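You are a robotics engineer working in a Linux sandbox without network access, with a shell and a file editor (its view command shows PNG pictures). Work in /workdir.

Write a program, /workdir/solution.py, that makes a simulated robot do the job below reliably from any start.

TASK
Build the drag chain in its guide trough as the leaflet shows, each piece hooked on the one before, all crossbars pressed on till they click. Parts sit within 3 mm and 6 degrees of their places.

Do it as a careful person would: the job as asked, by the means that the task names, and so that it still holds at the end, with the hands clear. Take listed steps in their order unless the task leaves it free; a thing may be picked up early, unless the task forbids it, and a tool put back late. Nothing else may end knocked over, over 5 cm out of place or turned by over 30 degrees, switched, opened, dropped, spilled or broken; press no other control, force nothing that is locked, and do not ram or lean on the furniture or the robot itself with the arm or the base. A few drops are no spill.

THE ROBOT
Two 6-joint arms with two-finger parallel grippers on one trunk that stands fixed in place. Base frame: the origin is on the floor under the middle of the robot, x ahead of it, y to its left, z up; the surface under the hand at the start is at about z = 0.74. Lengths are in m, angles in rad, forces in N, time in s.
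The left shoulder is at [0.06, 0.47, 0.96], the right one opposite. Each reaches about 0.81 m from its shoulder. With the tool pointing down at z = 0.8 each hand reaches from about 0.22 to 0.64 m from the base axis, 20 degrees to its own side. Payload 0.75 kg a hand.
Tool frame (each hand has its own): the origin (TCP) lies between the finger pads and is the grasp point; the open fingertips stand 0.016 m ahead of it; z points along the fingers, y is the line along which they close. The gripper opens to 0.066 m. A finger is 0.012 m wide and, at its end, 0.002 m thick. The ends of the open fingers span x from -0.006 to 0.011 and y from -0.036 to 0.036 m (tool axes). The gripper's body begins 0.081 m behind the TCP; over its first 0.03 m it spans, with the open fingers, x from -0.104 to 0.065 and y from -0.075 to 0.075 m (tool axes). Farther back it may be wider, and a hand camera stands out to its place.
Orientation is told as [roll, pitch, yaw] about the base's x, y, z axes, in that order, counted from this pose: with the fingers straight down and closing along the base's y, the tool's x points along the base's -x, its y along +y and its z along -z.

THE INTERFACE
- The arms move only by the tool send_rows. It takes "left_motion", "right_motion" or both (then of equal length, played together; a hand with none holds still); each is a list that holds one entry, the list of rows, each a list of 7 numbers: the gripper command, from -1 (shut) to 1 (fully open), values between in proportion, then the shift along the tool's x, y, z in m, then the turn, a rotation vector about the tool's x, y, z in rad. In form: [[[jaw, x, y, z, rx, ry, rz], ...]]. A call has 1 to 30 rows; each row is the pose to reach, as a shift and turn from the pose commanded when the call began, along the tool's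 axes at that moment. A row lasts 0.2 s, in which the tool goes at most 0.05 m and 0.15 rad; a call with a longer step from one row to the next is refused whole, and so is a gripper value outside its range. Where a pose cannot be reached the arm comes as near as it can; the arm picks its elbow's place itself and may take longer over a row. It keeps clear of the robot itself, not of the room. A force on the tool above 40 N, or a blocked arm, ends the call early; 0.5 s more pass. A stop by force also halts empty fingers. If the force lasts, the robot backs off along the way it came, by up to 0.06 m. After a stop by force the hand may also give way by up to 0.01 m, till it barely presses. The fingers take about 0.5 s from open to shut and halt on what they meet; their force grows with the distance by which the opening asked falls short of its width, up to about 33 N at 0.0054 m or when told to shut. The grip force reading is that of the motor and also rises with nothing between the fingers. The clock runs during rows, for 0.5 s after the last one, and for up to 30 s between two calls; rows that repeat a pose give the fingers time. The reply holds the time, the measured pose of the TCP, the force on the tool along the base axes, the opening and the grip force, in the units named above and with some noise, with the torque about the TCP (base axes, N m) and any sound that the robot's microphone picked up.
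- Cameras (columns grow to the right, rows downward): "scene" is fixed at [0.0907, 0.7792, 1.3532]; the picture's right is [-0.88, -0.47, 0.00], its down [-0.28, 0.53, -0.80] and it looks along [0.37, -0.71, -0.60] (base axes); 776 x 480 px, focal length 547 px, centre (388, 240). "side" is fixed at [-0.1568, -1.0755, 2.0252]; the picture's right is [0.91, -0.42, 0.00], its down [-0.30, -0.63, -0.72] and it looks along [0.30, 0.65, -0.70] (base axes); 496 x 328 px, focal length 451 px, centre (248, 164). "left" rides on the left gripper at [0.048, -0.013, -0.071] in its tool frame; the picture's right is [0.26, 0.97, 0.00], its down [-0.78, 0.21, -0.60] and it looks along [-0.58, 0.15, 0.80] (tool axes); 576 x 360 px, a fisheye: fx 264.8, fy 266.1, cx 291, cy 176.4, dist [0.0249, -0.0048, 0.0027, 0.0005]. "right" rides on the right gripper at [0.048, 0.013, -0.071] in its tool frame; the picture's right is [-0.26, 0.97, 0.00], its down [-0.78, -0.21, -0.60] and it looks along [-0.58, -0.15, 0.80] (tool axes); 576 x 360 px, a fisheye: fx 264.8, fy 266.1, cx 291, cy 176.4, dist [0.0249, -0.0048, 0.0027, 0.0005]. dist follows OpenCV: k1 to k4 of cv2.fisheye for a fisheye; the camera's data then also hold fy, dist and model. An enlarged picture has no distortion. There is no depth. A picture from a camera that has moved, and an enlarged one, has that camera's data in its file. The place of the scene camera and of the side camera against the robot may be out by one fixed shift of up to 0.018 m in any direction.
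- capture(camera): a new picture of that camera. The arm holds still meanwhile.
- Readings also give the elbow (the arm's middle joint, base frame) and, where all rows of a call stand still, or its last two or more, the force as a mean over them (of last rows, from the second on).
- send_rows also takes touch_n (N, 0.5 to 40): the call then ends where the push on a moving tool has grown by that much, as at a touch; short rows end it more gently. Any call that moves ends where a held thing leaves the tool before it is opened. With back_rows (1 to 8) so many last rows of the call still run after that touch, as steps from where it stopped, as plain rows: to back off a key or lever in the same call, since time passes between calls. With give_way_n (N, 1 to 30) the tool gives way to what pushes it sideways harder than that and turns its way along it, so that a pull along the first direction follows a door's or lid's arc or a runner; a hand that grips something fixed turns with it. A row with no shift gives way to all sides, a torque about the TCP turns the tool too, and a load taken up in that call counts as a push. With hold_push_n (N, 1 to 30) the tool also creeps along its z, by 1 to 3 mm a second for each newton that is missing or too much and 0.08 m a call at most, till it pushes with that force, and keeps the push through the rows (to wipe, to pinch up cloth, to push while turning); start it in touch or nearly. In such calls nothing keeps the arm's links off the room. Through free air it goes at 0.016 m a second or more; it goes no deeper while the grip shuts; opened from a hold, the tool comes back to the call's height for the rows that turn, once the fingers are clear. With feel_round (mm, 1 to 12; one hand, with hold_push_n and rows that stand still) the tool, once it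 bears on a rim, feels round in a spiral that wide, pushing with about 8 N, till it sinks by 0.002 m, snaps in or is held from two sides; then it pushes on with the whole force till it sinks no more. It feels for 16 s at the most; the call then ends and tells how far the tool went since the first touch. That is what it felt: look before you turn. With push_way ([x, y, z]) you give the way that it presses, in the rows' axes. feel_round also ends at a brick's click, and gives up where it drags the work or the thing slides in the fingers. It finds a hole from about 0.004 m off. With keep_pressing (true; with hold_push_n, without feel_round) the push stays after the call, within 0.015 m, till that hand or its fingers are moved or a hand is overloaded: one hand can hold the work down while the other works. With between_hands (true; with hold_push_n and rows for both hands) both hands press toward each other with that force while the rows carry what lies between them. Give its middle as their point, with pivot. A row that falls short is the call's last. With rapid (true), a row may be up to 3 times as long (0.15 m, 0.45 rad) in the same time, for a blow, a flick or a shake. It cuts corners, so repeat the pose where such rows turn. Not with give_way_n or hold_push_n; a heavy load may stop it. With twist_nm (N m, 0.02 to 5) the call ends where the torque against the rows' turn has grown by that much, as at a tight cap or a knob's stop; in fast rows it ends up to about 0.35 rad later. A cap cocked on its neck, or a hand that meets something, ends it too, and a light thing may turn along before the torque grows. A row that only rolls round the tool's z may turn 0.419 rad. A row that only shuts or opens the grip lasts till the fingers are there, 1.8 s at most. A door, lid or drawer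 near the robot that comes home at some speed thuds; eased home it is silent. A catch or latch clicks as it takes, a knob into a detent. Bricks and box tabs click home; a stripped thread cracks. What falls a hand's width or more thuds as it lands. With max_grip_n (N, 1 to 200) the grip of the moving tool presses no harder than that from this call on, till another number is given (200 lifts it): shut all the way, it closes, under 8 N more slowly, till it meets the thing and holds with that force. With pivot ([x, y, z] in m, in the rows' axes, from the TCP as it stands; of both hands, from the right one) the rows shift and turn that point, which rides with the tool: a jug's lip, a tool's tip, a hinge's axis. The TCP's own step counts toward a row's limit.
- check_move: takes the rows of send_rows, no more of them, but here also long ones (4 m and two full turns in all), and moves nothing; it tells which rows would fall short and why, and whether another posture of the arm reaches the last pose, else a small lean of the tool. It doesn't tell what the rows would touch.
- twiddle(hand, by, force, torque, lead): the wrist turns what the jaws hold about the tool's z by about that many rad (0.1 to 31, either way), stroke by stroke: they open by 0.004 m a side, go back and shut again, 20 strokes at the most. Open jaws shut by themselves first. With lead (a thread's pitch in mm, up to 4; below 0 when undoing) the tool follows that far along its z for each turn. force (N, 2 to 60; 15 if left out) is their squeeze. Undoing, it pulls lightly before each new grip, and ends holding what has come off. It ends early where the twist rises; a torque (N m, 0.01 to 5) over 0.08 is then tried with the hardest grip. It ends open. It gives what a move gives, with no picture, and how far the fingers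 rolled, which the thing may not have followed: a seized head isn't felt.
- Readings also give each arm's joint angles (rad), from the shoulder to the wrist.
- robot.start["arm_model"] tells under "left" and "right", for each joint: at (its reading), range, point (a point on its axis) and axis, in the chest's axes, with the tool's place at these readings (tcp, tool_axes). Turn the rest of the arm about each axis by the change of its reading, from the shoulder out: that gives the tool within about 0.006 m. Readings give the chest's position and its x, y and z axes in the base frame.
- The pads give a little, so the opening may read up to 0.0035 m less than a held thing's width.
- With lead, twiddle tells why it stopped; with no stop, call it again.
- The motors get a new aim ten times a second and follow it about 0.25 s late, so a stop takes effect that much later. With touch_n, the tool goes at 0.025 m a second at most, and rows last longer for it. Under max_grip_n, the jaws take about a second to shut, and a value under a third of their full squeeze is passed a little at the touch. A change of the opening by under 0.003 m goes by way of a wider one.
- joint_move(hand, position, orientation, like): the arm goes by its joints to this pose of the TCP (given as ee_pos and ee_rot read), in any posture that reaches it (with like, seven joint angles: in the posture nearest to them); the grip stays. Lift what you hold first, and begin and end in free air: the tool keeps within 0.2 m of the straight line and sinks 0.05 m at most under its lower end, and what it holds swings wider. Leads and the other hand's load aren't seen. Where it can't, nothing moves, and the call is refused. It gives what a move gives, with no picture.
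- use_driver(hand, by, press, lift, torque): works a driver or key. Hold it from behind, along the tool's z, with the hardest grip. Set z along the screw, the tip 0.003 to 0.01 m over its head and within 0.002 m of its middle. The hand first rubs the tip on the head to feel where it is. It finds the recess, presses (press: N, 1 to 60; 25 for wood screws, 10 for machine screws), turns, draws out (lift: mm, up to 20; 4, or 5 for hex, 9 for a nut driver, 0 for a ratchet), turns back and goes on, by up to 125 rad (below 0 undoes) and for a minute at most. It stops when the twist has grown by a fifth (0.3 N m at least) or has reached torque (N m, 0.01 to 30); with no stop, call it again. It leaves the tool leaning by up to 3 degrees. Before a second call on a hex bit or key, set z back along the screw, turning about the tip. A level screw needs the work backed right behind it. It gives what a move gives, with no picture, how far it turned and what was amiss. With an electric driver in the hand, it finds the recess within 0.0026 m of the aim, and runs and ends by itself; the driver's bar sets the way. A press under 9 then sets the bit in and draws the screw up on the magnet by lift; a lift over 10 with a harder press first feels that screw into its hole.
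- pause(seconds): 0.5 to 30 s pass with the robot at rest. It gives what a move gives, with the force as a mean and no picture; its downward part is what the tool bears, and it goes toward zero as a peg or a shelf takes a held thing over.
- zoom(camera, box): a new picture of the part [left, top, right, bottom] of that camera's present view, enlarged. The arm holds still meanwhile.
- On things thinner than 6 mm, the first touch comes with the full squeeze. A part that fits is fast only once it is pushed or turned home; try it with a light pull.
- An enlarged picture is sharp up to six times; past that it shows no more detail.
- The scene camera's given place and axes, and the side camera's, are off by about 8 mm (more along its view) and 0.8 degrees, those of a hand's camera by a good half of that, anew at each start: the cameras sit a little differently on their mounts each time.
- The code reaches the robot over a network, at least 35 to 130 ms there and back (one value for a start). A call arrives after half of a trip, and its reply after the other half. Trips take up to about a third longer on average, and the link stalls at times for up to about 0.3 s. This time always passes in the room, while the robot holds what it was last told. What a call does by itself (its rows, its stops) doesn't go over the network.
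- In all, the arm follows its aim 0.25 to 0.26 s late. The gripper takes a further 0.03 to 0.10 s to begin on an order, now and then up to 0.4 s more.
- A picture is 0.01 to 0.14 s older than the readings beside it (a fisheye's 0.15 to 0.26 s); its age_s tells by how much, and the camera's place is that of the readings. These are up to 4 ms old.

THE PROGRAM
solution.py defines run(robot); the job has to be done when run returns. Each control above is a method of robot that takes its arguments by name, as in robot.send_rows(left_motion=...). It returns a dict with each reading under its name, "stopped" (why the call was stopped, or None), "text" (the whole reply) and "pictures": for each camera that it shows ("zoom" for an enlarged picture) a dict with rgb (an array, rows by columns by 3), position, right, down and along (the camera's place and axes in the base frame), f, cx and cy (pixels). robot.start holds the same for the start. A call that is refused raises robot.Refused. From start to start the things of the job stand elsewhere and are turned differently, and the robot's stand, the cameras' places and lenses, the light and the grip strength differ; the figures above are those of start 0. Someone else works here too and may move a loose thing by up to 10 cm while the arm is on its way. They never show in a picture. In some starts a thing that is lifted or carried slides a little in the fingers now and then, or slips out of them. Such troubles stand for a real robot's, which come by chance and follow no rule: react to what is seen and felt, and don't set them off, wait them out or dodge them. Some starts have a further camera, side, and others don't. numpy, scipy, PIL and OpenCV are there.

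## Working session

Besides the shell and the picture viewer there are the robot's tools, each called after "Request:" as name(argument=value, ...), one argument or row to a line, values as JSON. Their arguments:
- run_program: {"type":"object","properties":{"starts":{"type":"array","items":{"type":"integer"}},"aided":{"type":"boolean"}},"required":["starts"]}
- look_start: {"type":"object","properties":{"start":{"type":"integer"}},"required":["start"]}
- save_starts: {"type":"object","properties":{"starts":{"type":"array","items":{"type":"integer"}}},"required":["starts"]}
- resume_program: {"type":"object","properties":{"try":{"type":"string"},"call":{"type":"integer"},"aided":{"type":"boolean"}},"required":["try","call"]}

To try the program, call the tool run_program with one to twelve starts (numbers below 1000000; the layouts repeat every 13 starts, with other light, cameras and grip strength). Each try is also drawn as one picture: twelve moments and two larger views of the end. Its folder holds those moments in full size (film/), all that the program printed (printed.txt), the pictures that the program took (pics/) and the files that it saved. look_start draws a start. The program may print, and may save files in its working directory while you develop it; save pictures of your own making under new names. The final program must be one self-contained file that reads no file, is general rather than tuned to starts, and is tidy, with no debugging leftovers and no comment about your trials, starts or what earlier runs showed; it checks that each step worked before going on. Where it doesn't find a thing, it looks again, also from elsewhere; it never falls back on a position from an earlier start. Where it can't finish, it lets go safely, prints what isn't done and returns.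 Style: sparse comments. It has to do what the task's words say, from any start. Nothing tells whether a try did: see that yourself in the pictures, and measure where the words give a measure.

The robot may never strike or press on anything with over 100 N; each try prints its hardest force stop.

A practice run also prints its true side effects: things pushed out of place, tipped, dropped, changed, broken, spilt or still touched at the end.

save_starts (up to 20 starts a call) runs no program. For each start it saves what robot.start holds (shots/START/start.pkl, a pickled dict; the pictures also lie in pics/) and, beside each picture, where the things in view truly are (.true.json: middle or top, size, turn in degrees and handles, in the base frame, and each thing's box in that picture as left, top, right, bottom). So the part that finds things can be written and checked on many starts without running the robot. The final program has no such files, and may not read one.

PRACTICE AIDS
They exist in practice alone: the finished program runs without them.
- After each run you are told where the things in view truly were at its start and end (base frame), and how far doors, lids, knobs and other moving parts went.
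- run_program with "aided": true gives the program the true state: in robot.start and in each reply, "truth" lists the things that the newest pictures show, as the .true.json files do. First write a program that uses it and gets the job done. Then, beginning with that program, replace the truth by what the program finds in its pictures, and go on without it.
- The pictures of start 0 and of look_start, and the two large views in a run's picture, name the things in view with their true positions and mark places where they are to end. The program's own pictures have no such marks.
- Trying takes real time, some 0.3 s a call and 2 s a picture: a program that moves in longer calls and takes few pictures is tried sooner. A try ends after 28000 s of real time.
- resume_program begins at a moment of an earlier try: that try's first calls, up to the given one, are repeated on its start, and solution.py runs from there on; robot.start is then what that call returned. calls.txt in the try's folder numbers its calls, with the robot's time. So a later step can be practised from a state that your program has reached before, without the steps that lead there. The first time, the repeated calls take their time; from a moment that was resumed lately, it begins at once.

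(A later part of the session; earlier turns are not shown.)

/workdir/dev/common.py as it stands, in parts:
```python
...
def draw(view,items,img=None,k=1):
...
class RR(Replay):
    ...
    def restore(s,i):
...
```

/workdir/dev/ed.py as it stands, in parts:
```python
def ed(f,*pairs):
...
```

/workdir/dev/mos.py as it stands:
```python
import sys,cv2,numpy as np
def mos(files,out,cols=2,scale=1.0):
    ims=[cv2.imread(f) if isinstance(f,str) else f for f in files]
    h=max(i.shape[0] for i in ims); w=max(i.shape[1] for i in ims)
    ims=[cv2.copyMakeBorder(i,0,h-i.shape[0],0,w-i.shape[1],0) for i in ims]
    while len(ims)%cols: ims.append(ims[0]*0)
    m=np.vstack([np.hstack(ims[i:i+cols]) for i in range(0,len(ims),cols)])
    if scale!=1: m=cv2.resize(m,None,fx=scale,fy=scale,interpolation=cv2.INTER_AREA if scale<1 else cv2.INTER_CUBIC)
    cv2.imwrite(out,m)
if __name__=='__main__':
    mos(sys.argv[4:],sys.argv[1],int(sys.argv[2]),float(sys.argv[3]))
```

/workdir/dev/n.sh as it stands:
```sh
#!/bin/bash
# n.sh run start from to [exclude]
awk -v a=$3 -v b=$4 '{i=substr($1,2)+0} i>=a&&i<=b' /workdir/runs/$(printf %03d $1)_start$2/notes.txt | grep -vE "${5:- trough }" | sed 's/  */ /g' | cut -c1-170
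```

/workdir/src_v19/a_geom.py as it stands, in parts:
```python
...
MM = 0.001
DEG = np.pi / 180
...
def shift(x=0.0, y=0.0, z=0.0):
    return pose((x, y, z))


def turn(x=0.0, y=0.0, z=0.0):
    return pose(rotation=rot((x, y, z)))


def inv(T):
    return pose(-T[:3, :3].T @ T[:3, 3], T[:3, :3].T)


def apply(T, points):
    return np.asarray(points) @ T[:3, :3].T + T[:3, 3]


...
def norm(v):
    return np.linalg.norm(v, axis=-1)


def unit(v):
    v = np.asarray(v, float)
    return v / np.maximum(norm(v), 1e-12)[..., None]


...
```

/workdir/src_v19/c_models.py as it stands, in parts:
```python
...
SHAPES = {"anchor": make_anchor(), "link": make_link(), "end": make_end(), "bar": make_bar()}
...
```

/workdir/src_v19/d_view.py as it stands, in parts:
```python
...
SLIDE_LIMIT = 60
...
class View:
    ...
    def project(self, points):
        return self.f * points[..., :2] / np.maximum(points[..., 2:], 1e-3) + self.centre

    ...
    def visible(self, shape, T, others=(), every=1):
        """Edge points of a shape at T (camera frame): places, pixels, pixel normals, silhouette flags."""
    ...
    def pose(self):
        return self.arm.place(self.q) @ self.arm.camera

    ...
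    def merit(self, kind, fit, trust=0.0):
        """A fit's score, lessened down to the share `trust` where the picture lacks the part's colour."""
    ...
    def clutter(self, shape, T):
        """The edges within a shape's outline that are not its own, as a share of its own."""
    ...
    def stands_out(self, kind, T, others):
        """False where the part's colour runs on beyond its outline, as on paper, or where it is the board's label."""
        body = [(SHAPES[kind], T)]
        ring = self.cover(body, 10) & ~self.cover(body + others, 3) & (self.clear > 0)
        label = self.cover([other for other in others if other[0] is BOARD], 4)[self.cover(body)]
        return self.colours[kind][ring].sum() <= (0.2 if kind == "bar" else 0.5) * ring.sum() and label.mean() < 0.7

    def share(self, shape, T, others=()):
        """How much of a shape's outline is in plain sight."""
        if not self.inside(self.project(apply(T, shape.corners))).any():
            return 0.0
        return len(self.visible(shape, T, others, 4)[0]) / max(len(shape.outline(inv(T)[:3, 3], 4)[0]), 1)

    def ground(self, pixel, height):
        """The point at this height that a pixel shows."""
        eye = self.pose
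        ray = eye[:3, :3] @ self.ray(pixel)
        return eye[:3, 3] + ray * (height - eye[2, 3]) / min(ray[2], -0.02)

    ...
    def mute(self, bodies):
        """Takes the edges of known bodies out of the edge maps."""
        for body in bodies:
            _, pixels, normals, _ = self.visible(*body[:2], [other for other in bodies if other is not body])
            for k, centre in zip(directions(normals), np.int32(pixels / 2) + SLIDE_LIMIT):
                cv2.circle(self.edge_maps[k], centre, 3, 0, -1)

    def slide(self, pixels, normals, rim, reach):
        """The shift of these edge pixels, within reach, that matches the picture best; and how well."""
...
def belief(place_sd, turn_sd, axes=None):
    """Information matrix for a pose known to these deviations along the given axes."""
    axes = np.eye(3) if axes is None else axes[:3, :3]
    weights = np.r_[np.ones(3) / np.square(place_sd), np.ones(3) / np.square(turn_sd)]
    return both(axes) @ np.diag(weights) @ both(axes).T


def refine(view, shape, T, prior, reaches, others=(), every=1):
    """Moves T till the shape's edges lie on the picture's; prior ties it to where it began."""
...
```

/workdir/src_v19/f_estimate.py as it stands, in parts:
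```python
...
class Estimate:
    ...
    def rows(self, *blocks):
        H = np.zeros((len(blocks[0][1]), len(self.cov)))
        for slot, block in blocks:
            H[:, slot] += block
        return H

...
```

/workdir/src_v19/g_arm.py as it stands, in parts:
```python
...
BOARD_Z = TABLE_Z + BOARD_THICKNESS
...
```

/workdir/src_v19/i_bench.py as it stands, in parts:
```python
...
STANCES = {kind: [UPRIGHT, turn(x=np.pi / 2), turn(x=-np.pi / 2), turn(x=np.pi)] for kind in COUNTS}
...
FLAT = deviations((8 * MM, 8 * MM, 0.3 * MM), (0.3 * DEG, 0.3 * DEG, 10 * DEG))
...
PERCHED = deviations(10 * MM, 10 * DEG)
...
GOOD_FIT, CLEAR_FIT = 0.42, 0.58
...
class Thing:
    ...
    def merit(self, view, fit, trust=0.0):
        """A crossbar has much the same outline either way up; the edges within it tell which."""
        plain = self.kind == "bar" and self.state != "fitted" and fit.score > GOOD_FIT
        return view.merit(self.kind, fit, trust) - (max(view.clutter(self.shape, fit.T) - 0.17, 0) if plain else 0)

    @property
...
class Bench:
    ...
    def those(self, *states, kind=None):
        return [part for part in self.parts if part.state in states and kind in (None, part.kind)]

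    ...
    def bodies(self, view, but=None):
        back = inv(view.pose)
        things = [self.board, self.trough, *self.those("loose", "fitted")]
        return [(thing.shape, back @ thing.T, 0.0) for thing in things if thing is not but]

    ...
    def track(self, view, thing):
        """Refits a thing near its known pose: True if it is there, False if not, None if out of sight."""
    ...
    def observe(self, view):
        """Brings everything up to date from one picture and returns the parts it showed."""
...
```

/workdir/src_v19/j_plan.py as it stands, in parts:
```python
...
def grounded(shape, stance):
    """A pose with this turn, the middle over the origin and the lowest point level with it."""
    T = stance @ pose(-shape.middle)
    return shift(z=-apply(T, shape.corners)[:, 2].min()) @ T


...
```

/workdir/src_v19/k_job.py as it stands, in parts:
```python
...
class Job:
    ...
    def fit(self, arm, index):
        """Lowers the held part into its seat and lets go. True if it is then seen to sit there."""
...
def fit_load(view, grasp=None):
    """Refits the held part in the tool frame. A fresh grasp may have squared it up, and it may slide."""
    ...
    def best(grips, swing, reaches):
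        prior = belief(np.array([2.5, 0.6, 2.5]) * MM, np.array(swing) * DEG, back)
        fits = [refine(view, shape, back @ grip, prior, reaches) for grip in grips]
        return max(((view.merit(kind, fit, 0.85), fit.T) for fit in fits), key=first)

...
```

View /workdir/pics/m0.png

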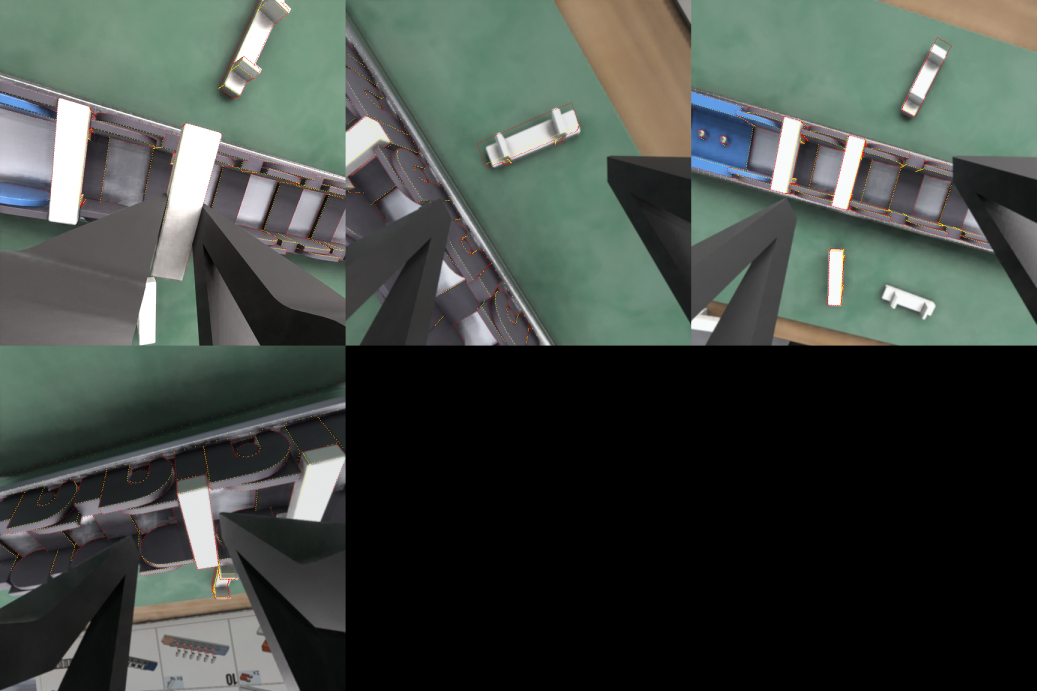

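```bash
cd /workdir; grep -n -A14 "def bar_shape\|BAR_" src/c_models.py | head -70; cat src/b_shape.py
```

```text
4:BAR_WIDTH = 13 * MM
5-LINK_COUNT = 6
6-ANCHOR_SEAT = shift(-172 * MM, 0, 6 * MM)
7:BAR_SEAT = shift(z=15 * MM)
8:BAR_UNDERSIDE = np.array([0, 0, 12]) * MM
9-BOARD_LOW, BOARD_HIGH = np.array([-0.39, -0.167]), np.array([0.39, 0.143])
10-BOARD_THICKNESS = 10 * MM
11-TABLE_FRONT = -0.202
12-TROUGH_HALF = np.array([228, 34.5]) * MM
13-FINGERTIP = np.array([5, 0, 16]) * MM
14-SIDES = (1, -1)
15-
16-
17-def add_body(shape, walls, floor, thickness, holes=()):
18-    for side in SIDES:
19-        shape.box(walls, (side * 19.75, side * 28), (0, 27))
20-    shape.box(floor, (-20.5, 20.5), (0, thickness))
21-    for x in holes:
22-        shape.prism(circle(x, 0, 3.65), 2, 0, thickness, hole=True, bevel=0.1)
# ---------------------------------------------------------------- shapes

class Shape:
    """Points along a body's edges, and convex solids that tell what it hides. Built in mm."""

    def __init__(self, spacing=1.5):
        self.spacing = spacing
        self.rows, self.solids, self.hulls = [], [], []

    def edge(self, a, b, normal1, normal2, bevel):
        count = max(1, int(round(norm(b - a) / self.spacing)))
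        core = -bevel * (normal1 + normal2) / (1 + normal1 @ normal2)
        for s in (np.arange(count) + 0.5) / count:
            self.rows.append([*(a + s * (b - a) + core) * MM, *unit(b - a), *normal1, *normal2, bevel * MM])

    def loft(self, base, top, bevel=0.3, edges=True, solid=True, hole=False):
        """A body between two outlines with matching corners."""
        base, top = np.array(base, float), np.array(top, float)
        area = np.cross(base, np.roll(base, -1, 0)).sum(0)
        if area @ (top.mean(0) - base.mean(0)) < 0:
            base, top, area = base[::-1], top[::-1], -area
        cap = unit(area)
        sides = unit(np.cross(np.roll(base, -1, 0) - top, np.roll(top, -1, 0) - base))
        if hole:
            sides = -sides
        for i in range(len(base) if edges else 0):
            j = (i + 1) % len(base)
            self.edge(base[i], base[j], -cap, sides[i], bevel)
            self.edge(top[i], top[j], cap, sides[i], bevel)
            if sides[i - 1] @ (base[j] - base[i]) < -1e-6:
                self.edge(base[i], top[i], sides[i - 1], sides[i], bevel)
        if solid and not hole:
            normals = np.vstack([sides, cap, -cap])
            self.solids.append(np.c_[normals, dot(normals, np.vstack([base, top[0], base[0]])) * MM])
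            self.hulls.append(np.vstack([base, top]) * MM)

    def prism(self, outline, axis, low, high, **options):
        outline = np.array(outline, float)
        self.loft(np.insert(outline, axis, low, 1), np.insert(outline, axis, high, 1), **options)

    def box(self, xs, ys, zs, **options):
        self.prism([(xs[0], ys[0]), (xs[1], ys[0]), (xs[1], ys[1]), (xs[0], ys[1])], 2, *zs, **options)

    def done(self):
        rows = np.array(self.rows)
        self.points, self.tangents, self.normal1, self.normal2 = (rows[:, i:i + 3] for i in (0, 3, 6, 9))
        self.bevel = rows[:, 12]
        self.sharp = dot(self.normal1, self.normal2) < 0.8
        self.planes = np.vstack(self.solids)
        self.first_plane = np.cumsum([0] + [len(s) for s in self.solids[:-1]])
        self.corners = np.vstack(self.hulls)
        self.middle = (self.corners.min(0) + self.corners.max(0)) / 2
        self.radius = norm(self.corners - self.middle).max()
        return self

    def outline(self, eye, every=1):
        """Edge points that face the eye: places, outward directions, and which are silhouettes."""
        sight = eye - self.points
        front1, front2 = dot(sight, self.normal1) > 0, dot(sight, self.normal2) > 0
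        rim = front1 != front2
        index = np.flatnonzero(rim | (front1 & self.sharp))[::every]
        rim = rim[index]
        ridge = unit(self.normal1[index] + self.normal2[index])
        out = unit(np.cross(self.tangents[index], sight[index]))
        out *= np.where(dot(out, ridge) < 0, -1, 1)[:, None]
        points = self.points[index] + self.bevel[index, None] * np.where(rim[:, None], out, ridge)
        probes = self.points[index] + (1.42 * self.bevel[index, None] + 0.1 * MM) * ridge
        seen = ~self.hides(probes, eye)
        return points[seen], out[seen], rim[seen]

    def hides(self, points, eye, margin=0.0):
        hidden = np.zeros(len(points), bool)
        sight = unit(points - eye)
        near = np.flatnonzero(norm(np.cross(sight, self.middle - eye)) < self.radius + margin)
        if len(near):
            normals, reach = self.planes[:, :3], self.planes[:, 3] + margin
            start = (normals @ points[near].T - reach[:, None]).astype(np.float32)
            slope = (normals @ eye - reach).astype(np.float32)[:, None] - start
            slope[slope == 0] = 1e-12
            crossing = -start / slope
            enter = np.maximum.reduceat(np.where(slope < 0, crossing, 0), self.first_plane)
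            leave = np.minimum.reduceat(np.where(slope > 0, crossing, 1), self.first_plane)
            hidden[near] = (np.maximum(enter, 0) < np.minimum(leave, 1)).any(0)
        return hidden


def arc(u, v, radius, first, last, count):
    angles = np.radians(np.linspace(first, last, count))
    return list(zip(u + radius * np.cos(angles), v + radius * np.sin(angles)))


def circle(u, v, radius):
    return arc(u, v, radius, 0, 337.5, 16)


def lattice(xs, ys, zs):
    return np.array(list(product(xs, ys, zs))) * MM
```

```bash
cd /workdir; cat > dev/t_ud.py <<'E'
exec(open('/workdir/dev/common.py').read())
R=RR('21_142'); ims=[]
for c,P,yaw in [(c,(573,-33,760),78) for c in (530,546,567,569,571,590,602,641,668)]+[(c,(374,-83,760),174) for c in (590,592,594)]:
    j,v=R.restore(c); B=j.bench; sh=SHAPES['bar']; back=inv(v.pose); out=[]; best={}
    if v.arm.held is not None: fit_load(v)
    B.track(v,B.board); B.track(v,B.trough)
    for si in (0,2):
        fits=[]
        for dx,dy in product((-4,-2,0,2),repeat=2):
            T=pose(np.array([P[0]+dx,P[1]+dy,0])*MM+(0,0,BOARD_Z))@grounded(sh,turn(z=yaw*DEG)@STANCES['bar'][si])
            fits.append(refine(v,sh,back@T,belief(FLAT[:3],FLAT[3:],back),(10,5,3)))
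        f=max(fits,key=lambda f:f.score); best[si]=f
        out.append(f'{si}: score {f.score:.2f} merit {v.merit("bar",f):.2f} clut {v.clutter(sh,f.T):.2f} {np.round(apply(v.pose@f.T,sh.middle)/MM)}')
    print(c,*out)
    f=best[2]; k=3; im=draw(v,[(sh,f.T)],k=k); u,w=np.int32(v.project(apply(f.T,sh.middle))*k); r=int(40*MM*v.f/norm(f.T[:3,3])*k)
    im=cv2.copyMakeBorder(im,r,r,r,r,0)[w:w+2*r,u:u+2*r]; ims.append(cv2.resize(im,(380,380),interpolation=cv2.INTER_AREA))
os.remove('pics/m0.png'); mos(ims,'pics/m0.png',4,1)
E
python3 dev/t_ud.py
```

```text
530 0: score 0.72 merit 0.67 clut 0.60 [571. -36. 760.] 2: score 0.59 merit 0.54 clut 0.12 [572. -36. 761.]
546 0: score 0.38 merit 0.33 clut 0.90 [568. -30. 761.] 2: score 0.43 merit 0.38 clut 0.44 [572. -36. 761.]
567 0: score 0.76 merit 0.71 clut 0.27 [570. -35. 760.] 2: score 0.65 merit 0.60 clut 0.08 [572. -35. 761.]
569 0: score 0.30 merit 0.25 clut 0.53 [569. -39. 760.] 2: score 0.43 merit 0.38 clut 0.14 [571. -36. 761.]
571 0: score 0.77 merit 0.72 clut 0.25 [569. -36. 761.] 2: score 0.69 merit 0.64 clut 0.06 [571. -36. 761.]
590 0: score 0.65 merit 0.60 clut 0.94 [570. -35. 761.] 2: score 0.56 merit 0.51 clut 0.27 [571. -36. 761.]
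602 0: score 0.42 merit 0.37 clut 0.42 [570. -37. 761.] 2: score 0.57 merit 0.52 clut 0.10 [571. -35. 761.]
641 0: score 0.56 merit 0.51 clut 0.28 [569. -37. 760.] 2: score 0.58 merit 0.53 clut 0.07 [572. -36. 760.]
668 0: score 0.22 merit 0.15 clut 0.82 [570. -39. 761.] 2: score 0.49 merit 0.44 clut 0.40 [571. -37. 761.]
590 0: score 0.44 merit 0.39 clut 0.18 [376. -80. 760.] 2: score 0.50 merit 0.45 clut 0.05 [371. -85. 761.]
592 0: score 0.45 merit 0.40 clut 0.19 [375. -80. 760.] 2: score 0.46 merit 0.41 clut 0.05 [371. -85. 761.]
594 0: score 0.50 merit 0.45 clut 0.29 [376. -85. 760.] 2: score 0.56 merit 0.51 clut 0.03 [371. -85. 761.]
```

View /workdir/pics/m0.png

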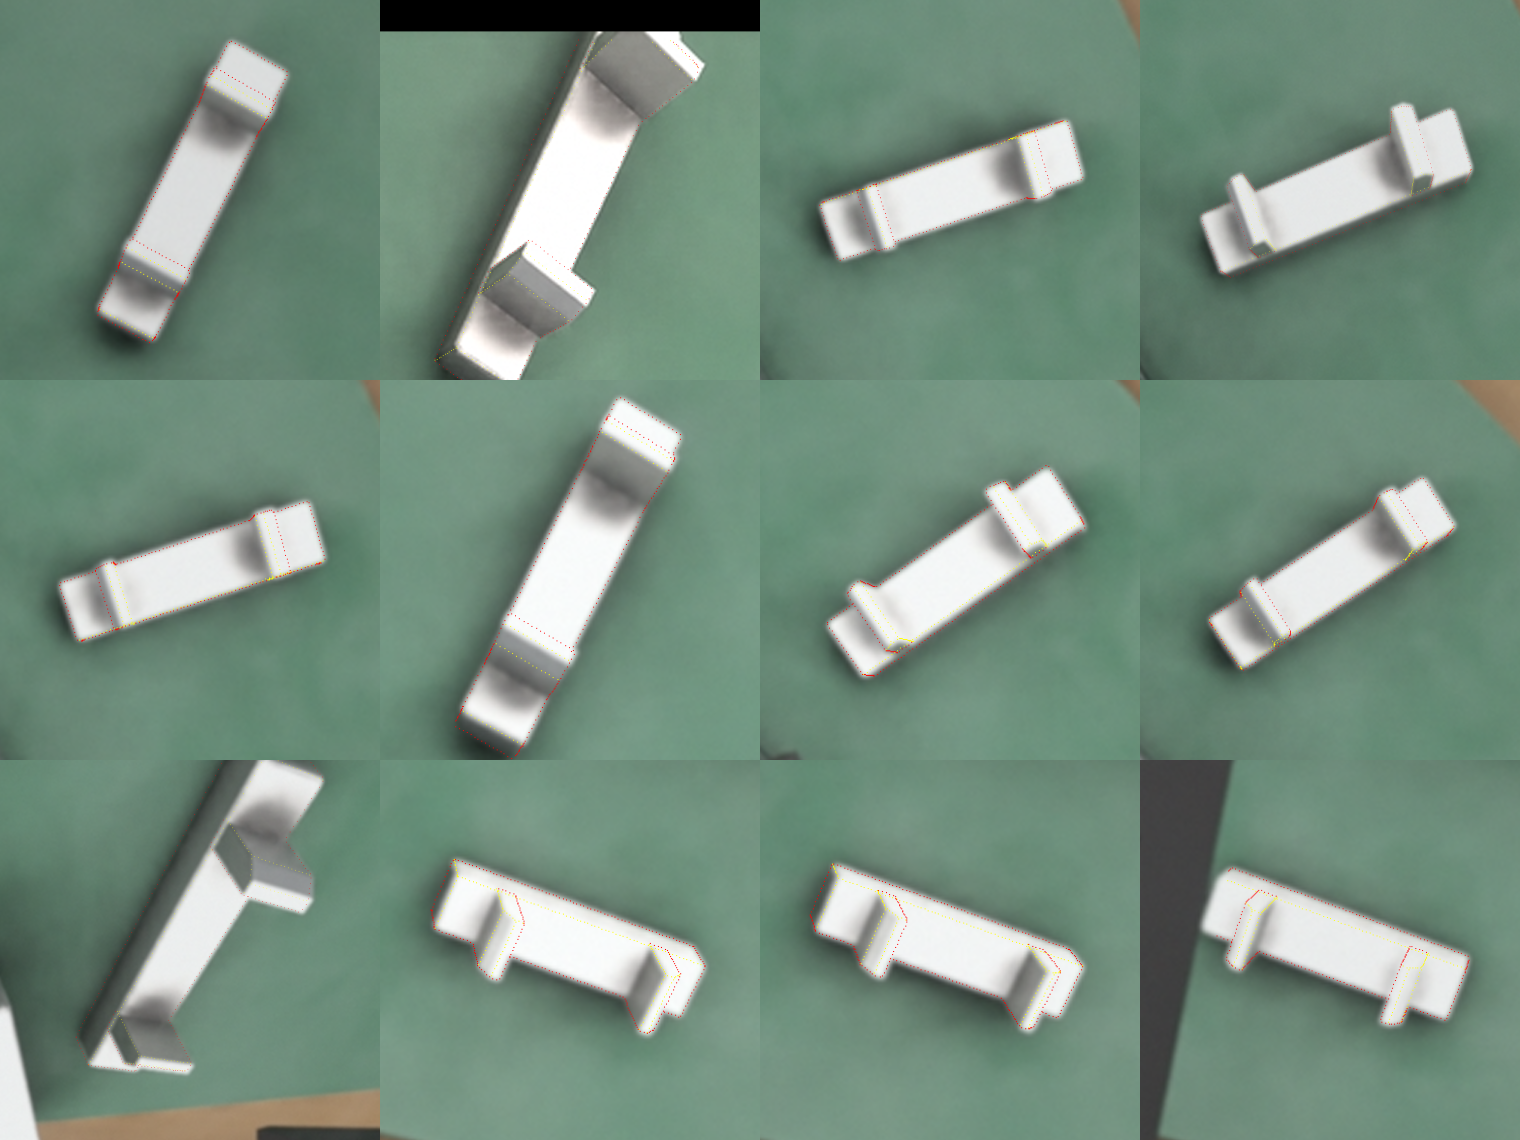

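```bash
cd /workdir; cat > dev/t_ud2.py <<'E'
exec(open('/workdir/dev/common.py').read())
from multiprocessing import Pool
def one(a):
    R=RR(a); rows=[]; sh=SHAPES['bar']
    for c in sorted(R.snaps)[:150:5]:
        j,v=R.restore(c); B=j.bench; back=inv(v.pose)
        if v.arm.held is not None: fit_load(v)
        B.track(v,B.board); B.track(v,B.trough); back=inv(v.pose)
        for p in B.those('loose',kind='bar'):
            oth=B.bodies(v,p)
            if v.share(sh,back@p.T,oth)<.6: continue
            pr=belief(FLAT[:3],FLAT[3:],back)
            f0=refine(v,sh,back@p.T,pr,(10,5,3),oth)
            U=p.T@pose(sh.middle)@turn(y=np.pi)@pose(-sh.middle)
            f2=max((refine(v,sh,back@shift(dx*MM,dy*MM)@U,pr,(10,5,3),oth) for dx,dy in product((-4,0,4),repeat=2)),key=lambda f:f.score)
            rows.append((p.merit(v,f0),p.merit(v,f2),v.clutter(sh,f0.T),v.clutter(sh,f2.T),norm(f0.T[:3,3])))
    return rows
with Pool(6) as P: rows=np.array(sum(P.map(one,[f'18_{s}' for s in (131,133,134,135,139,142,143,145,149,150,151,153)]),[]))
d=rows[:,0]-rows[:,1]; print(len(rows),np.percentile(d,[0,1,2,5,10,25,50]),np.percentile(rows[:,1],[50,75,90,99,100]))
print(rows[np.argsort(d)[:12]])
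E
nproc; time OMP_NUM_THREADS=1 python3 dev/t_ud2.py
```

```text
2
138 [-0.98 -0.01  0.07  0.13  0.17  0.26  0.33] [0.27 0.37 0.43 0.52 0.6 ]
[[-0.8   0.18  1.6   0.53  0.29]
 [ 0.4   0.4   0.    0.    0.17]
 [ 0.4   0.41  0.    0.    0.23]
 [ 0.18  0.08  0.16  0.31  0.22]
 [ 0.6   0.48  0.    0.    0.22]
 [ 0.31  0.19  0.2   0.02  0.2 ]
 [ 0.58  0.45  0.    0.02  0.46]
 [ 0.61  0.48  0.    0.04  0.33]
 [ 0.6   0.47  0.    0.03  0.35]
 [ 0.68  0.55  0.    0.    0.21]
 [ 0.44  0.3   0.    0.    0.23]
 [ 0.56  0.41  0.    0.05  0.3 ]]
real	0m27.553s
user	0m51.610s
sys	0m1.567s
```

```bash
cd /workdir; python3 - <<'E'
exec(open('/workdir/dev/ed.py').read())
ed('i_bench','''        """A crossbar has much the same outline either way up; the edges within it tell which."""
        plain = self.kind == "bar" and self.state != "fitted" and fit.score > GOOD_FIT
        return view.merit(self.kind, fit, trust) - (max(view.clutter(self.shape, fit.T) - 0.17, 0) if plain else 0)
''','''        """A crossbar's top is plain, whereas its underside has edges, many of them white on white."""
        merit = view.merit(self.kind, fit, trust)
        if self.kind != "bar" or self.state == "fitted" or merit < 0.3:
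            return merit
        bonus, allowed = (0.12, 0.45) if fit.T[:3, 2] @ unit(fit.T[:3, 3]) > 0.3 else (0, 0.17)
        return merit + bonus - max(view.clutter(self.shape, fit.T) - allowed, 0)
''')
E
cat dev/ed.py; bash dev/n.sh 21 150 560 900 'sink|line|load|trough|SEARCH|sweep|right$|slid' | head -110
```

```text
def ed(f,*pairs):
    p='/workdir/src/'+f; s=open(p).read()
    for a,b in zip(pairs[::2],pairs[1::2]):
        if isinstance(a,tuple):
            assert s.count(a[0])==1,(f,a,s.count(a[0])); i=s.index(a[0]); j=s.index(a[1],i+1) if a[1] else len(s); s=s[:i]+b+s[j:]
        else:
            assert s.count(a)==1,(f,a,s.count(a)); s=s.replace(a,b)
    open(p,'w').write(s)
[567] PARKED loose [0.1 -1.6 1.3 -0.3 -0.1 -0.2]
[567] MOVE bar 2 left 0.0 [567.4 276.1 762.1] [ 0 0 13] w13 f[-0.0 -0.0 -90.0] p0 y0 r0
[569] hover loose [0.6 -1.4 -0.1 -1.9 -1.3 0.9] [0.9 -1.6 2.3 -2.2 -1.5 0.9]
[571] hover loose [0.7 -1.7 -0.2 -3.0 -1.7 0.9] [-2.5 2.4 -1.1 -1.4 -0.3 0.1]
[576] at 1.7 [-1.5 -0.6 -0.3 -1.5 -0.7 0.0]
[577] gap 0.0122 [-3.8 1.5 0.4]
[600] FITTED bar 2 [-0.2 0.3 2.2 1.0 0.4 0.6] [99.3 -0.6 17.2] 2
[600] MOVE bar 3 left 0.3 [315.9 105.2 756.6] [ 0 0 13] w13 f[0.0 0.0 90.0] p10 y0 r0
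[603] hover loose [0.0 0.0 0.0 0.0 0.0 0.0] [-0.8 -0.6 -3.5 0.3 0.5 0.2]
[605] hover loose [0.0 0.0 0.0 0.0 0.0 0.0] [-0.1 -0.6 -1.2 -0.1 0.4 0.2]
[610] at 1.8 [-0.9 1.1 -1.2 -0.6 0.0 0.2]
[611] gap 0.0122 [-1.0 1.3 0.7]
[615] TESTDROP bar [471.4 90.9 848.9]
[618] TRUE white crossbar [488.0 76.0 783.0] -160.0 99
[663] RUMMAGE bar [471.4 90.9 785.0]
[665] RUMMAGE bar [478.8 78.2 785.0]
[667] RUMMAGE bar [478.7 158.2 785.0]
[670] RUMMAGE bar [478.9 -1.8 785.0]
[673] RUMMAGE bar [478.5 238.2 785.0]
[676] RUMMAGE bar [479.1 -81.8 785.0]
[678] RUMMAGE bar [479.2 -161.8 785.0]
[678] MOVE bar 3 left 0.7 [342.3 -31.5 761.6] [ 0 0 13] w13 f[0.0 0.0 90.0] p10 y0 r0
[682] hover loose [-0.0 -0.0 0.0 -0.2 0.0 0.0] [-0.4 -1.8 3.5 -0.7 0.9 0.1]
[684] hover loose [-0.0 -0.1 0.0 -0.3 0.1 -0.0] [-0.9 2.9 -0.8 -0.1 0.3 0.5]
[689] at 1.2 [0.8 -1.0 -0.1 0.3 0.3 0.4]
[690] gap 0.0123 [-1.4 2.4 0.9]
[713] FITTED bar 3 [-0.4 -0.0 2.8 -1.0 -0.1 0.1] [148.8 -0.8 17.8] 3
[713] MOVE bar 4 right 5.6 [415.8 -150.7 761.6] [ 0 0 13] w13 f[0.0 0.0 90.0] p20 y0 r0
[717] hover loose [-0.0 -0.0 0.0 0.0 0.0 0.0] [1.7 3.6 -0.1 0.4 0.2 -0.2]
[719] hover loose [-0.0 -0.0 0.0 0.0 0.0 0.0] [-0.6 -0.2 1.0 0.3 0.1 0.6]
[723] at 1.1 [-0.8 -0.1 -0.7 0.3 0.2 0.7]
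[724] gap 0.0121 [-1.2 -1.1 0.9]
[726] put down [375.1 -7.4 750.4]
[737] PARKED loose [1.0 1.3 1.3 0.9 1.1 -0.6]
[737] MOVE bar 4 left 2.8 [376.3 -6.3 762.2] [ 0 0 13] w13 f[0.0 0.0 90.0] p20 y0 r0
[742] hover loose [0.3 0.6 -0.3 -0.7 -0.2 -0.1] [-0.9 1.0 0.8 -1.4 0.2 0.2]
[744] hover loose [0.3 0.4 -0.4 -1.4 -0.3 -0.1] [-0.8 1.3 0.6 -0.9 0.0 0.0]
[747] at 1.8 [1.1 0.6 -1.5 -1.1 -0.4 -0.3]
[748] gap 0.0123 [-1.5 3.2 0.9]
[751] TESTDROP bar [507.8 63.6 850.7]
[754] TRUE white crossbar [496.0 88.0 780.0] 105.0 61
[754] TRUE white crossbar [560.0 87.0 757.0] -74.0 90
[756] found bar [557.2 89.8 756.7] 0.51
[803] RUMMAGE bar [471.4 90.9 785.0]
[805] RUMMAGE bar [478.8 77.5 785.0]
[807] RUMMAGE bar [478.6 157.5 785.0]
[807] refit bar lost 0.72 [476.2 114.5 795.9] [2.8 25.5 -52.7 19.3 -13.1 169.3]
[809] LOST bar [556.4 90.1 757.8]
[809] MOVE bar 4 left 5.0 [477.4 112.5 789.9] [ 0 0 13] w13 f[-0.0 -0.0 -90.0] p20 y0 r0
[812] found bar [557.3 89.9 756.8] 0.52
[812] hover loose [-0.4 -1.5 -1.6 -3.6 0.7 -0.1] [0.1 3.5 -0.1 -3.7 0.9 0.4]
[814] hover loose [0.1 -2.3 -2.7 -6.1 -0.6 -0.2] [-1.3 -0.1 -1.8 -3.0 -1.2 0.3]
[818] at 1.4 [0.6 -0.2 -0.5 -3.5 -1.7 0.1]
[819] gap 0.0125 [-2.0 1.8 1.9]
[821] DOUBT bar [477.9 61.3 784.2] 1
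[823] DOUBT bar [477.9 61.3 784.2] 2
[823] DOUBT link [479.0 -88.5 774.6] 1
[825] DOUBT bar [477.9 61.3 784.2] 3
[825] put down [386.8 127.4 750.5]
[832] PARKED loose [-0.3 -2.0 16.8 0.9 0.4 0.1]
[834] DOUBT bar [478.0 61.4 784.2] 4
[834] DOUBT bar [478.1 111.1 783.7] 1
[834] DOUBT link [477.9 111.3 774.3] 1
[834] DOUBT link [478.5 11.3 774.5] 1
[836] DOUBT bar [478.0 61.4 784.2] 5
[836] DOUBT bar [478.1 111.1 783.7] 2
[836] DOUBT link [478.0 61.2 774.4] 1
[836] DOUBT link [478.5 11.3 774.5] 2
[838] DOUBT bar [478.0 61.4 784.2] 6
[838] DOUBT bar [478.1 111.1 783.7] 3
[838] DOUBT link [478.0 61.2 774.4] 2
[838] DOUBT link [477.9 111.3 774.3] 2
[838] DOUBT link [478.5 11.3 774.5] 3
[840] DOUBT bar [478.1 111.1 783.7] 4
[840] DOUBT link [478.0 61.2 774.4] 3
[840] DOUBT link [478.5 11.3 774.5] 4
[840] found bar [412.2 18.5 756.6] 0.56
[842] DOUBT bar [478.1 111.1 783.7] 5
[842] DOUBT link [477.9 111.3 774.3] 3
[842] DOUBT link [478.0 61.2 774.4] 4
[844] DOUBT bar [478.1 111.1 783.7] 6
[844] DOUBT link [477.9 111.3 774.3] 4
[844] DOUBT link [478.0 61.2 774.4] 5
[846] DOUBT bar [478.0 111.1 783.7] 7
[846] DOUBT link [477.9 111.3 774.3] 5
[846] DOUBT link [478.0 61.1 774.4] 6
[848] DOUBT link [477.9 111.3 774.3] 6
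[848] DOUBT link [478.0 61.1 774.4] 7
[850] DOUBT link [477.9 111.3 774.3] 7
[850] DOUBT link [478.0 61.1 774.4] 8
[852] DOUBT link [477.9 111.3 774.3] 8
[852] DOUBT link [478.0 61.1 774.4] 9
[854] DOUBT link [477.9 111.3 774.3] 9
[854] DOUBT link [478.0 61.1 774.4] 10
[854] LOST bar [412.4 18.5 756.9]
[856] DOUBT link [477.9 111.3 774.3] 10
[856] found bar [413.2 18.3 756.7] 0.59
[865] DOUBT link [478.9 -88.4 774.6] 2
[865] LOST bar [596.3 -158.5 762.6]
[865] DOUBT end [479.1 -138.0 774.4] 1
[865] DOUBT link [478.4 11.3 774.5] 5
[867] DOUBT link [478.9 -88.3 774.6] 3
[867] DOUBT link [478.7 -38.6 774.5] 1
[869] DOUBT end [479.1 -138.0 774.4] 2
[869] DOUBT link [478.9 -88.3 774.6] 4
[869] DOUBT link [478.7 -38.6 774.5] 2
[869] DOUBT link [478.4 11.3 774.5] 6
[886] DOUBT link [478.9 -88.4 774.6] 5
[886] found bar [667.9 -144.5 750.6] 0.56
[886] RUMMAGE bar [596.3 -158.5 785.0]Traceback (most recent call last):
  File "<stdin>", line 2, in <module>
  File "<string>", line 2, in ed
FileNotFoundError: [Errno 2] No such file or directory: '/workdir/src/i_bench'
```

```bash
cd /workdir; python3 - <<'E'
exec(open('/workdir/dev/ed.py').read())
ed('i_bench.py','''        """A crossbar has much the same outline either way up; the edges within it tell which."""
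        plain = self.kind == "bar" and self.state != "fitted" and fit.score > GOOD_FIT
        return view.merit(self.kind, fit, trust) - (max(view.clutter(self.shape, fit.T) - 0.17, 0) if plain else 0)
''','''        """A crossbar's top is plain, whereas its underside has edges, many of them white on white."""
        merit = view.merit(self.kind, fit, trust)
        if self.kind != "bar" or self.state == "fitted" or merit < 0.3:
            return merit
        bonus, allowed = (0.12, 0.45) if fit.T[:3, 2] @ unit(fit.T[:3, 3]) > 0.3 else (0, 0.17)
        return merit + bonus - max(view.clutter(self.shape, fit.T) - allowed, 0)
''')
E
grep -n "RUMMAGE\|TRUE" runs/021_start131/notes.txt | tail -22 | cut -c1-90; python3 dev/pic.py 21_150 663 665 803 0.8
```

```text
146:[238] TRUE loose chain link [491.0 9.0 778.0] -104.0 10
164:[283] RUMMAGE link [487.6 35.3 785.0]
390:[634] TRUE white crossbar [393.0 141.0 760.0] -140.0 180
391:[634] TRUE white crossbar [369.0 193.0 760.0] 59.0 0
392:[634] TRUE white crossbar [559.0 225.0 760.0] -65.0 0
431:[688] TRUE white crossbar [393.0 141.0 760.0] -140.0 180
432:[688] TRUE white crossbar [482.0 82.0 784.0] 135.0 133
449:[730] RUMMAGE bar [493.9 50.6 785.0]
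450:[732] RUMMAGE bar [479.5 78.2 785.0]
452:[735] RUMMAGE bar [479.7 -1.8 785.0]
453:[738] RUMMAGE bar [479.3 158.2 785.0]
454:[741] RUMMAGE bar [480.0 -81.8 785.0]
455:[744] RUMMAGE bar [479.1 238.2 785.0]
456:[747] RUMMAGE bar [480.2 -161.8 785.0]
513:[849] TRUE white crossbar [482.0 82.0 784.0] 136.0 133
514:[849] TRUE white crossbar [397.0 -14.0 757.0] -103.0 90
534:[906] RUMMAGE bar [493.9 50.6 785.0]
555:[953] RUMMAGE bar [488.6 61.7 785.0]
577:[1000] RUMMAGE bar [482.3 57.7 785.0]
578:[1002] RUMMAGE bar [479.5 78.3 785.0]
579:[1005] RUMMAGE bar [479.7 -1.7 785.0]
581:[1008] RUMMAGE bar [479.3 158.3 785.0]
```

View /workdir/pics/m0.png

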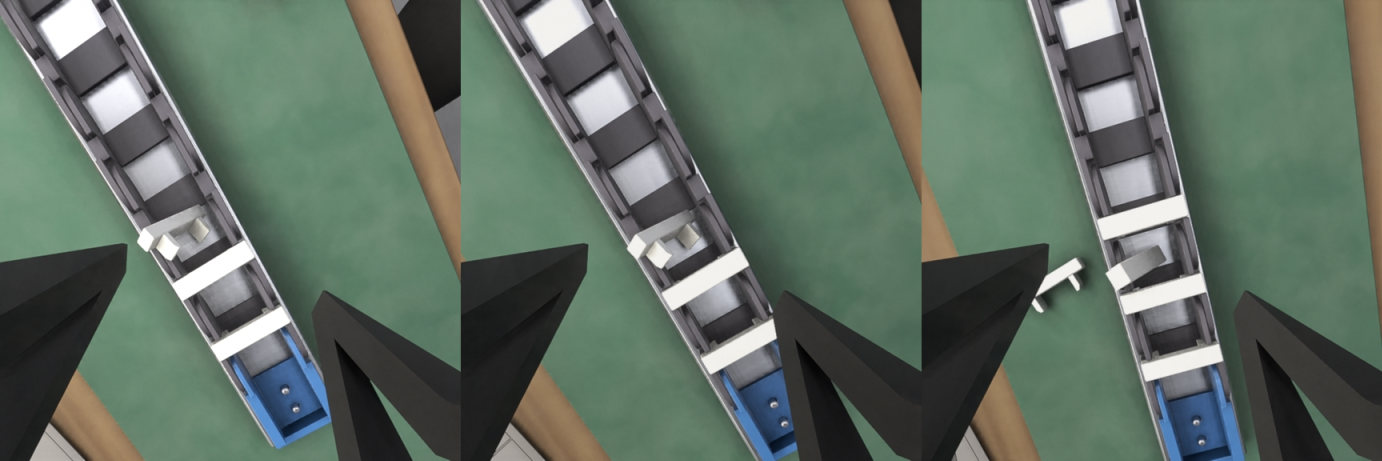

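```bash
cd /workdir; cat > dev/t_rum.py <<'E'
exec(open('/workdir/dev/common.py').read())
from multiprocessing import Pool
def one(arg):
    a,c,P=arg
    R=RR(a); j,v=R.restore(c); B=j.bench; B.observe(v); part=B.those('lost',kind='bar')[0]; P=np.array(P)*MM
    shape,back=part.shape,inv(v.pose); chance=np.random.default_rng(0); pixel=v.project(apply(back,P)); v.mute(B.bodies(v)); rough=[]
    Rs=Rotation.random(5000,0).as_matrix()
    for Q in Rs:
        st=pose(rotation=Q)@pose(-shape.middle); h=BOARD_Z+chance.uniform(15,58)*MM
        _,px,n,rim=v.visible(shape,back@pose(v.ground(pixel,h))@st,every=4)
        if len(px)>30:
            slip,sc=v.slide(px,n,rim,2*SLIDE_LIMIT); rough.append((sc,pose(v.ground(pixel+slip,h))@st))
    oth=B.bodies(v,part); prior=belief(PERCHED[:3],PERCHED[3:],back)
    fits=[refine(v,shape,back@T,prior,(16,10,6,3),oth,every=2) for _,T in sorted(rough,key=first)[-60:]]
    fits=sorted([f for f in fits if v.share(shape,f.T,oth)>.6],key=lambda f:-f.score)
    txt=[f'{a} {c} score {f.score:.2f} merit {part.merit(v,f):.2f} clut {v.clutter(shape,f.T):.2f} out {v.stands_out("bar",f.T,oth)} {np.round(apply(v.pose@f.T,shape.middle)/MM)} tilt {np.degrees(np.arccos((v.pose@f.T)[2,2])):.0f}' for f in fits[:3]]
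    k=3; im=draw(v,[(shape,fits[0].T)],k=k); u,w=np.int32(pixel*k); r=int(50*MM*v.f/norm(apply(back,P))*k)
    return txt,cv2.resize(cv2.copyMakeBorder(im,r,r,r,r,0)[w:w+2*r,u:u+2*r],(460,460),interpolation=cv2.INTER_AREA)
with Pool(2) as P: out=P.map(one,[('21_150',663,(488,76,783)),('21_150',665,(488,76,783)),('21_150',803,(496,88,780)),('21_150',805,(496,88,780)),('21_131',730,(482,82,784)),('21_131',732,(482,82,784))])
for t,_ in out: print(*t,sep='\n')
os.remove('pics/m0.png'); mos([i for _,i in out],'pics/m0.png',3,1)
E
time OMP_NUM_THREADS=1 python3 dev/t_rum.py
```

```text
21_150 663 score 0.63 merit 0.06 clut 0.32 out True [478.  63. 810.] tilt 46
21_150 663 score 0.62 merit 0.57 clut 0.13 out True [485.  79. 785.] tilt 97
21_150 663 score 0.62 merit 0.57 clut 0.14 out True [484.  79. 786.] tilt 98
21_150 665 score 0.65 merit 0.11 clut 0.77 out True [453.  50. 772.] tilt 46
21_150 665 score 0.63 merit 0.58 clut 0.16 out True [484.  79. 786.] tilt 98
21_150 665 score 0.63 merit 0.58 clut 0.15 out True [485.  79. 786.] tilt 97
21_150 803 score 0.76 merit -0.93 clut 1.54 out True [503.  26. 783.] tilt 7
21_150 803 score 0.75 merit 0.70 clut 0.11 out True [492.  90. 789.] tilt 63
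21_150 803 score 0.73 merit -0.83 clut 1.68 out True [503.  35. 786.] tilt 21
21_150 805 score 0.75 merit 0.70 clut 0.12 out True [486. 119. 817.] tilt 107
21_150 805 score 0.73 merit 0.80 clut 0.15 out True [490. 119. 816.] tilt 117
21_150 805 score 0.72 merit -0.49 clut 1.27 out True [502.  32. 790.] tilt 30
21_131 730 score 0.85 merit 0.80 clut 0.09 out True [404. 130. 780.] tilt 40
21_131 730 score 0.81 merit 0.76 clut 0.06 out True [416. 119. 807.] tilt 44
21_131 730 score 0.64 merit -0.28 clut 0.82 out True [504.  40. 782.] tilt 6
21_131 732 score 0.76 merit 0.31 clut 0.57 out True [484.  89. 787.] tilt 47
21_131 732 score 0.76 merit 0.53 clut 0.35 out True [484.  89. 785.] tilt 46
21_131 732 score 0.75 merit 0.29 clut 0.58 out True [484.  89. 793.] tilt 48
real	0m29.006s
user	0m56.064s
sys	0m0.357s
```

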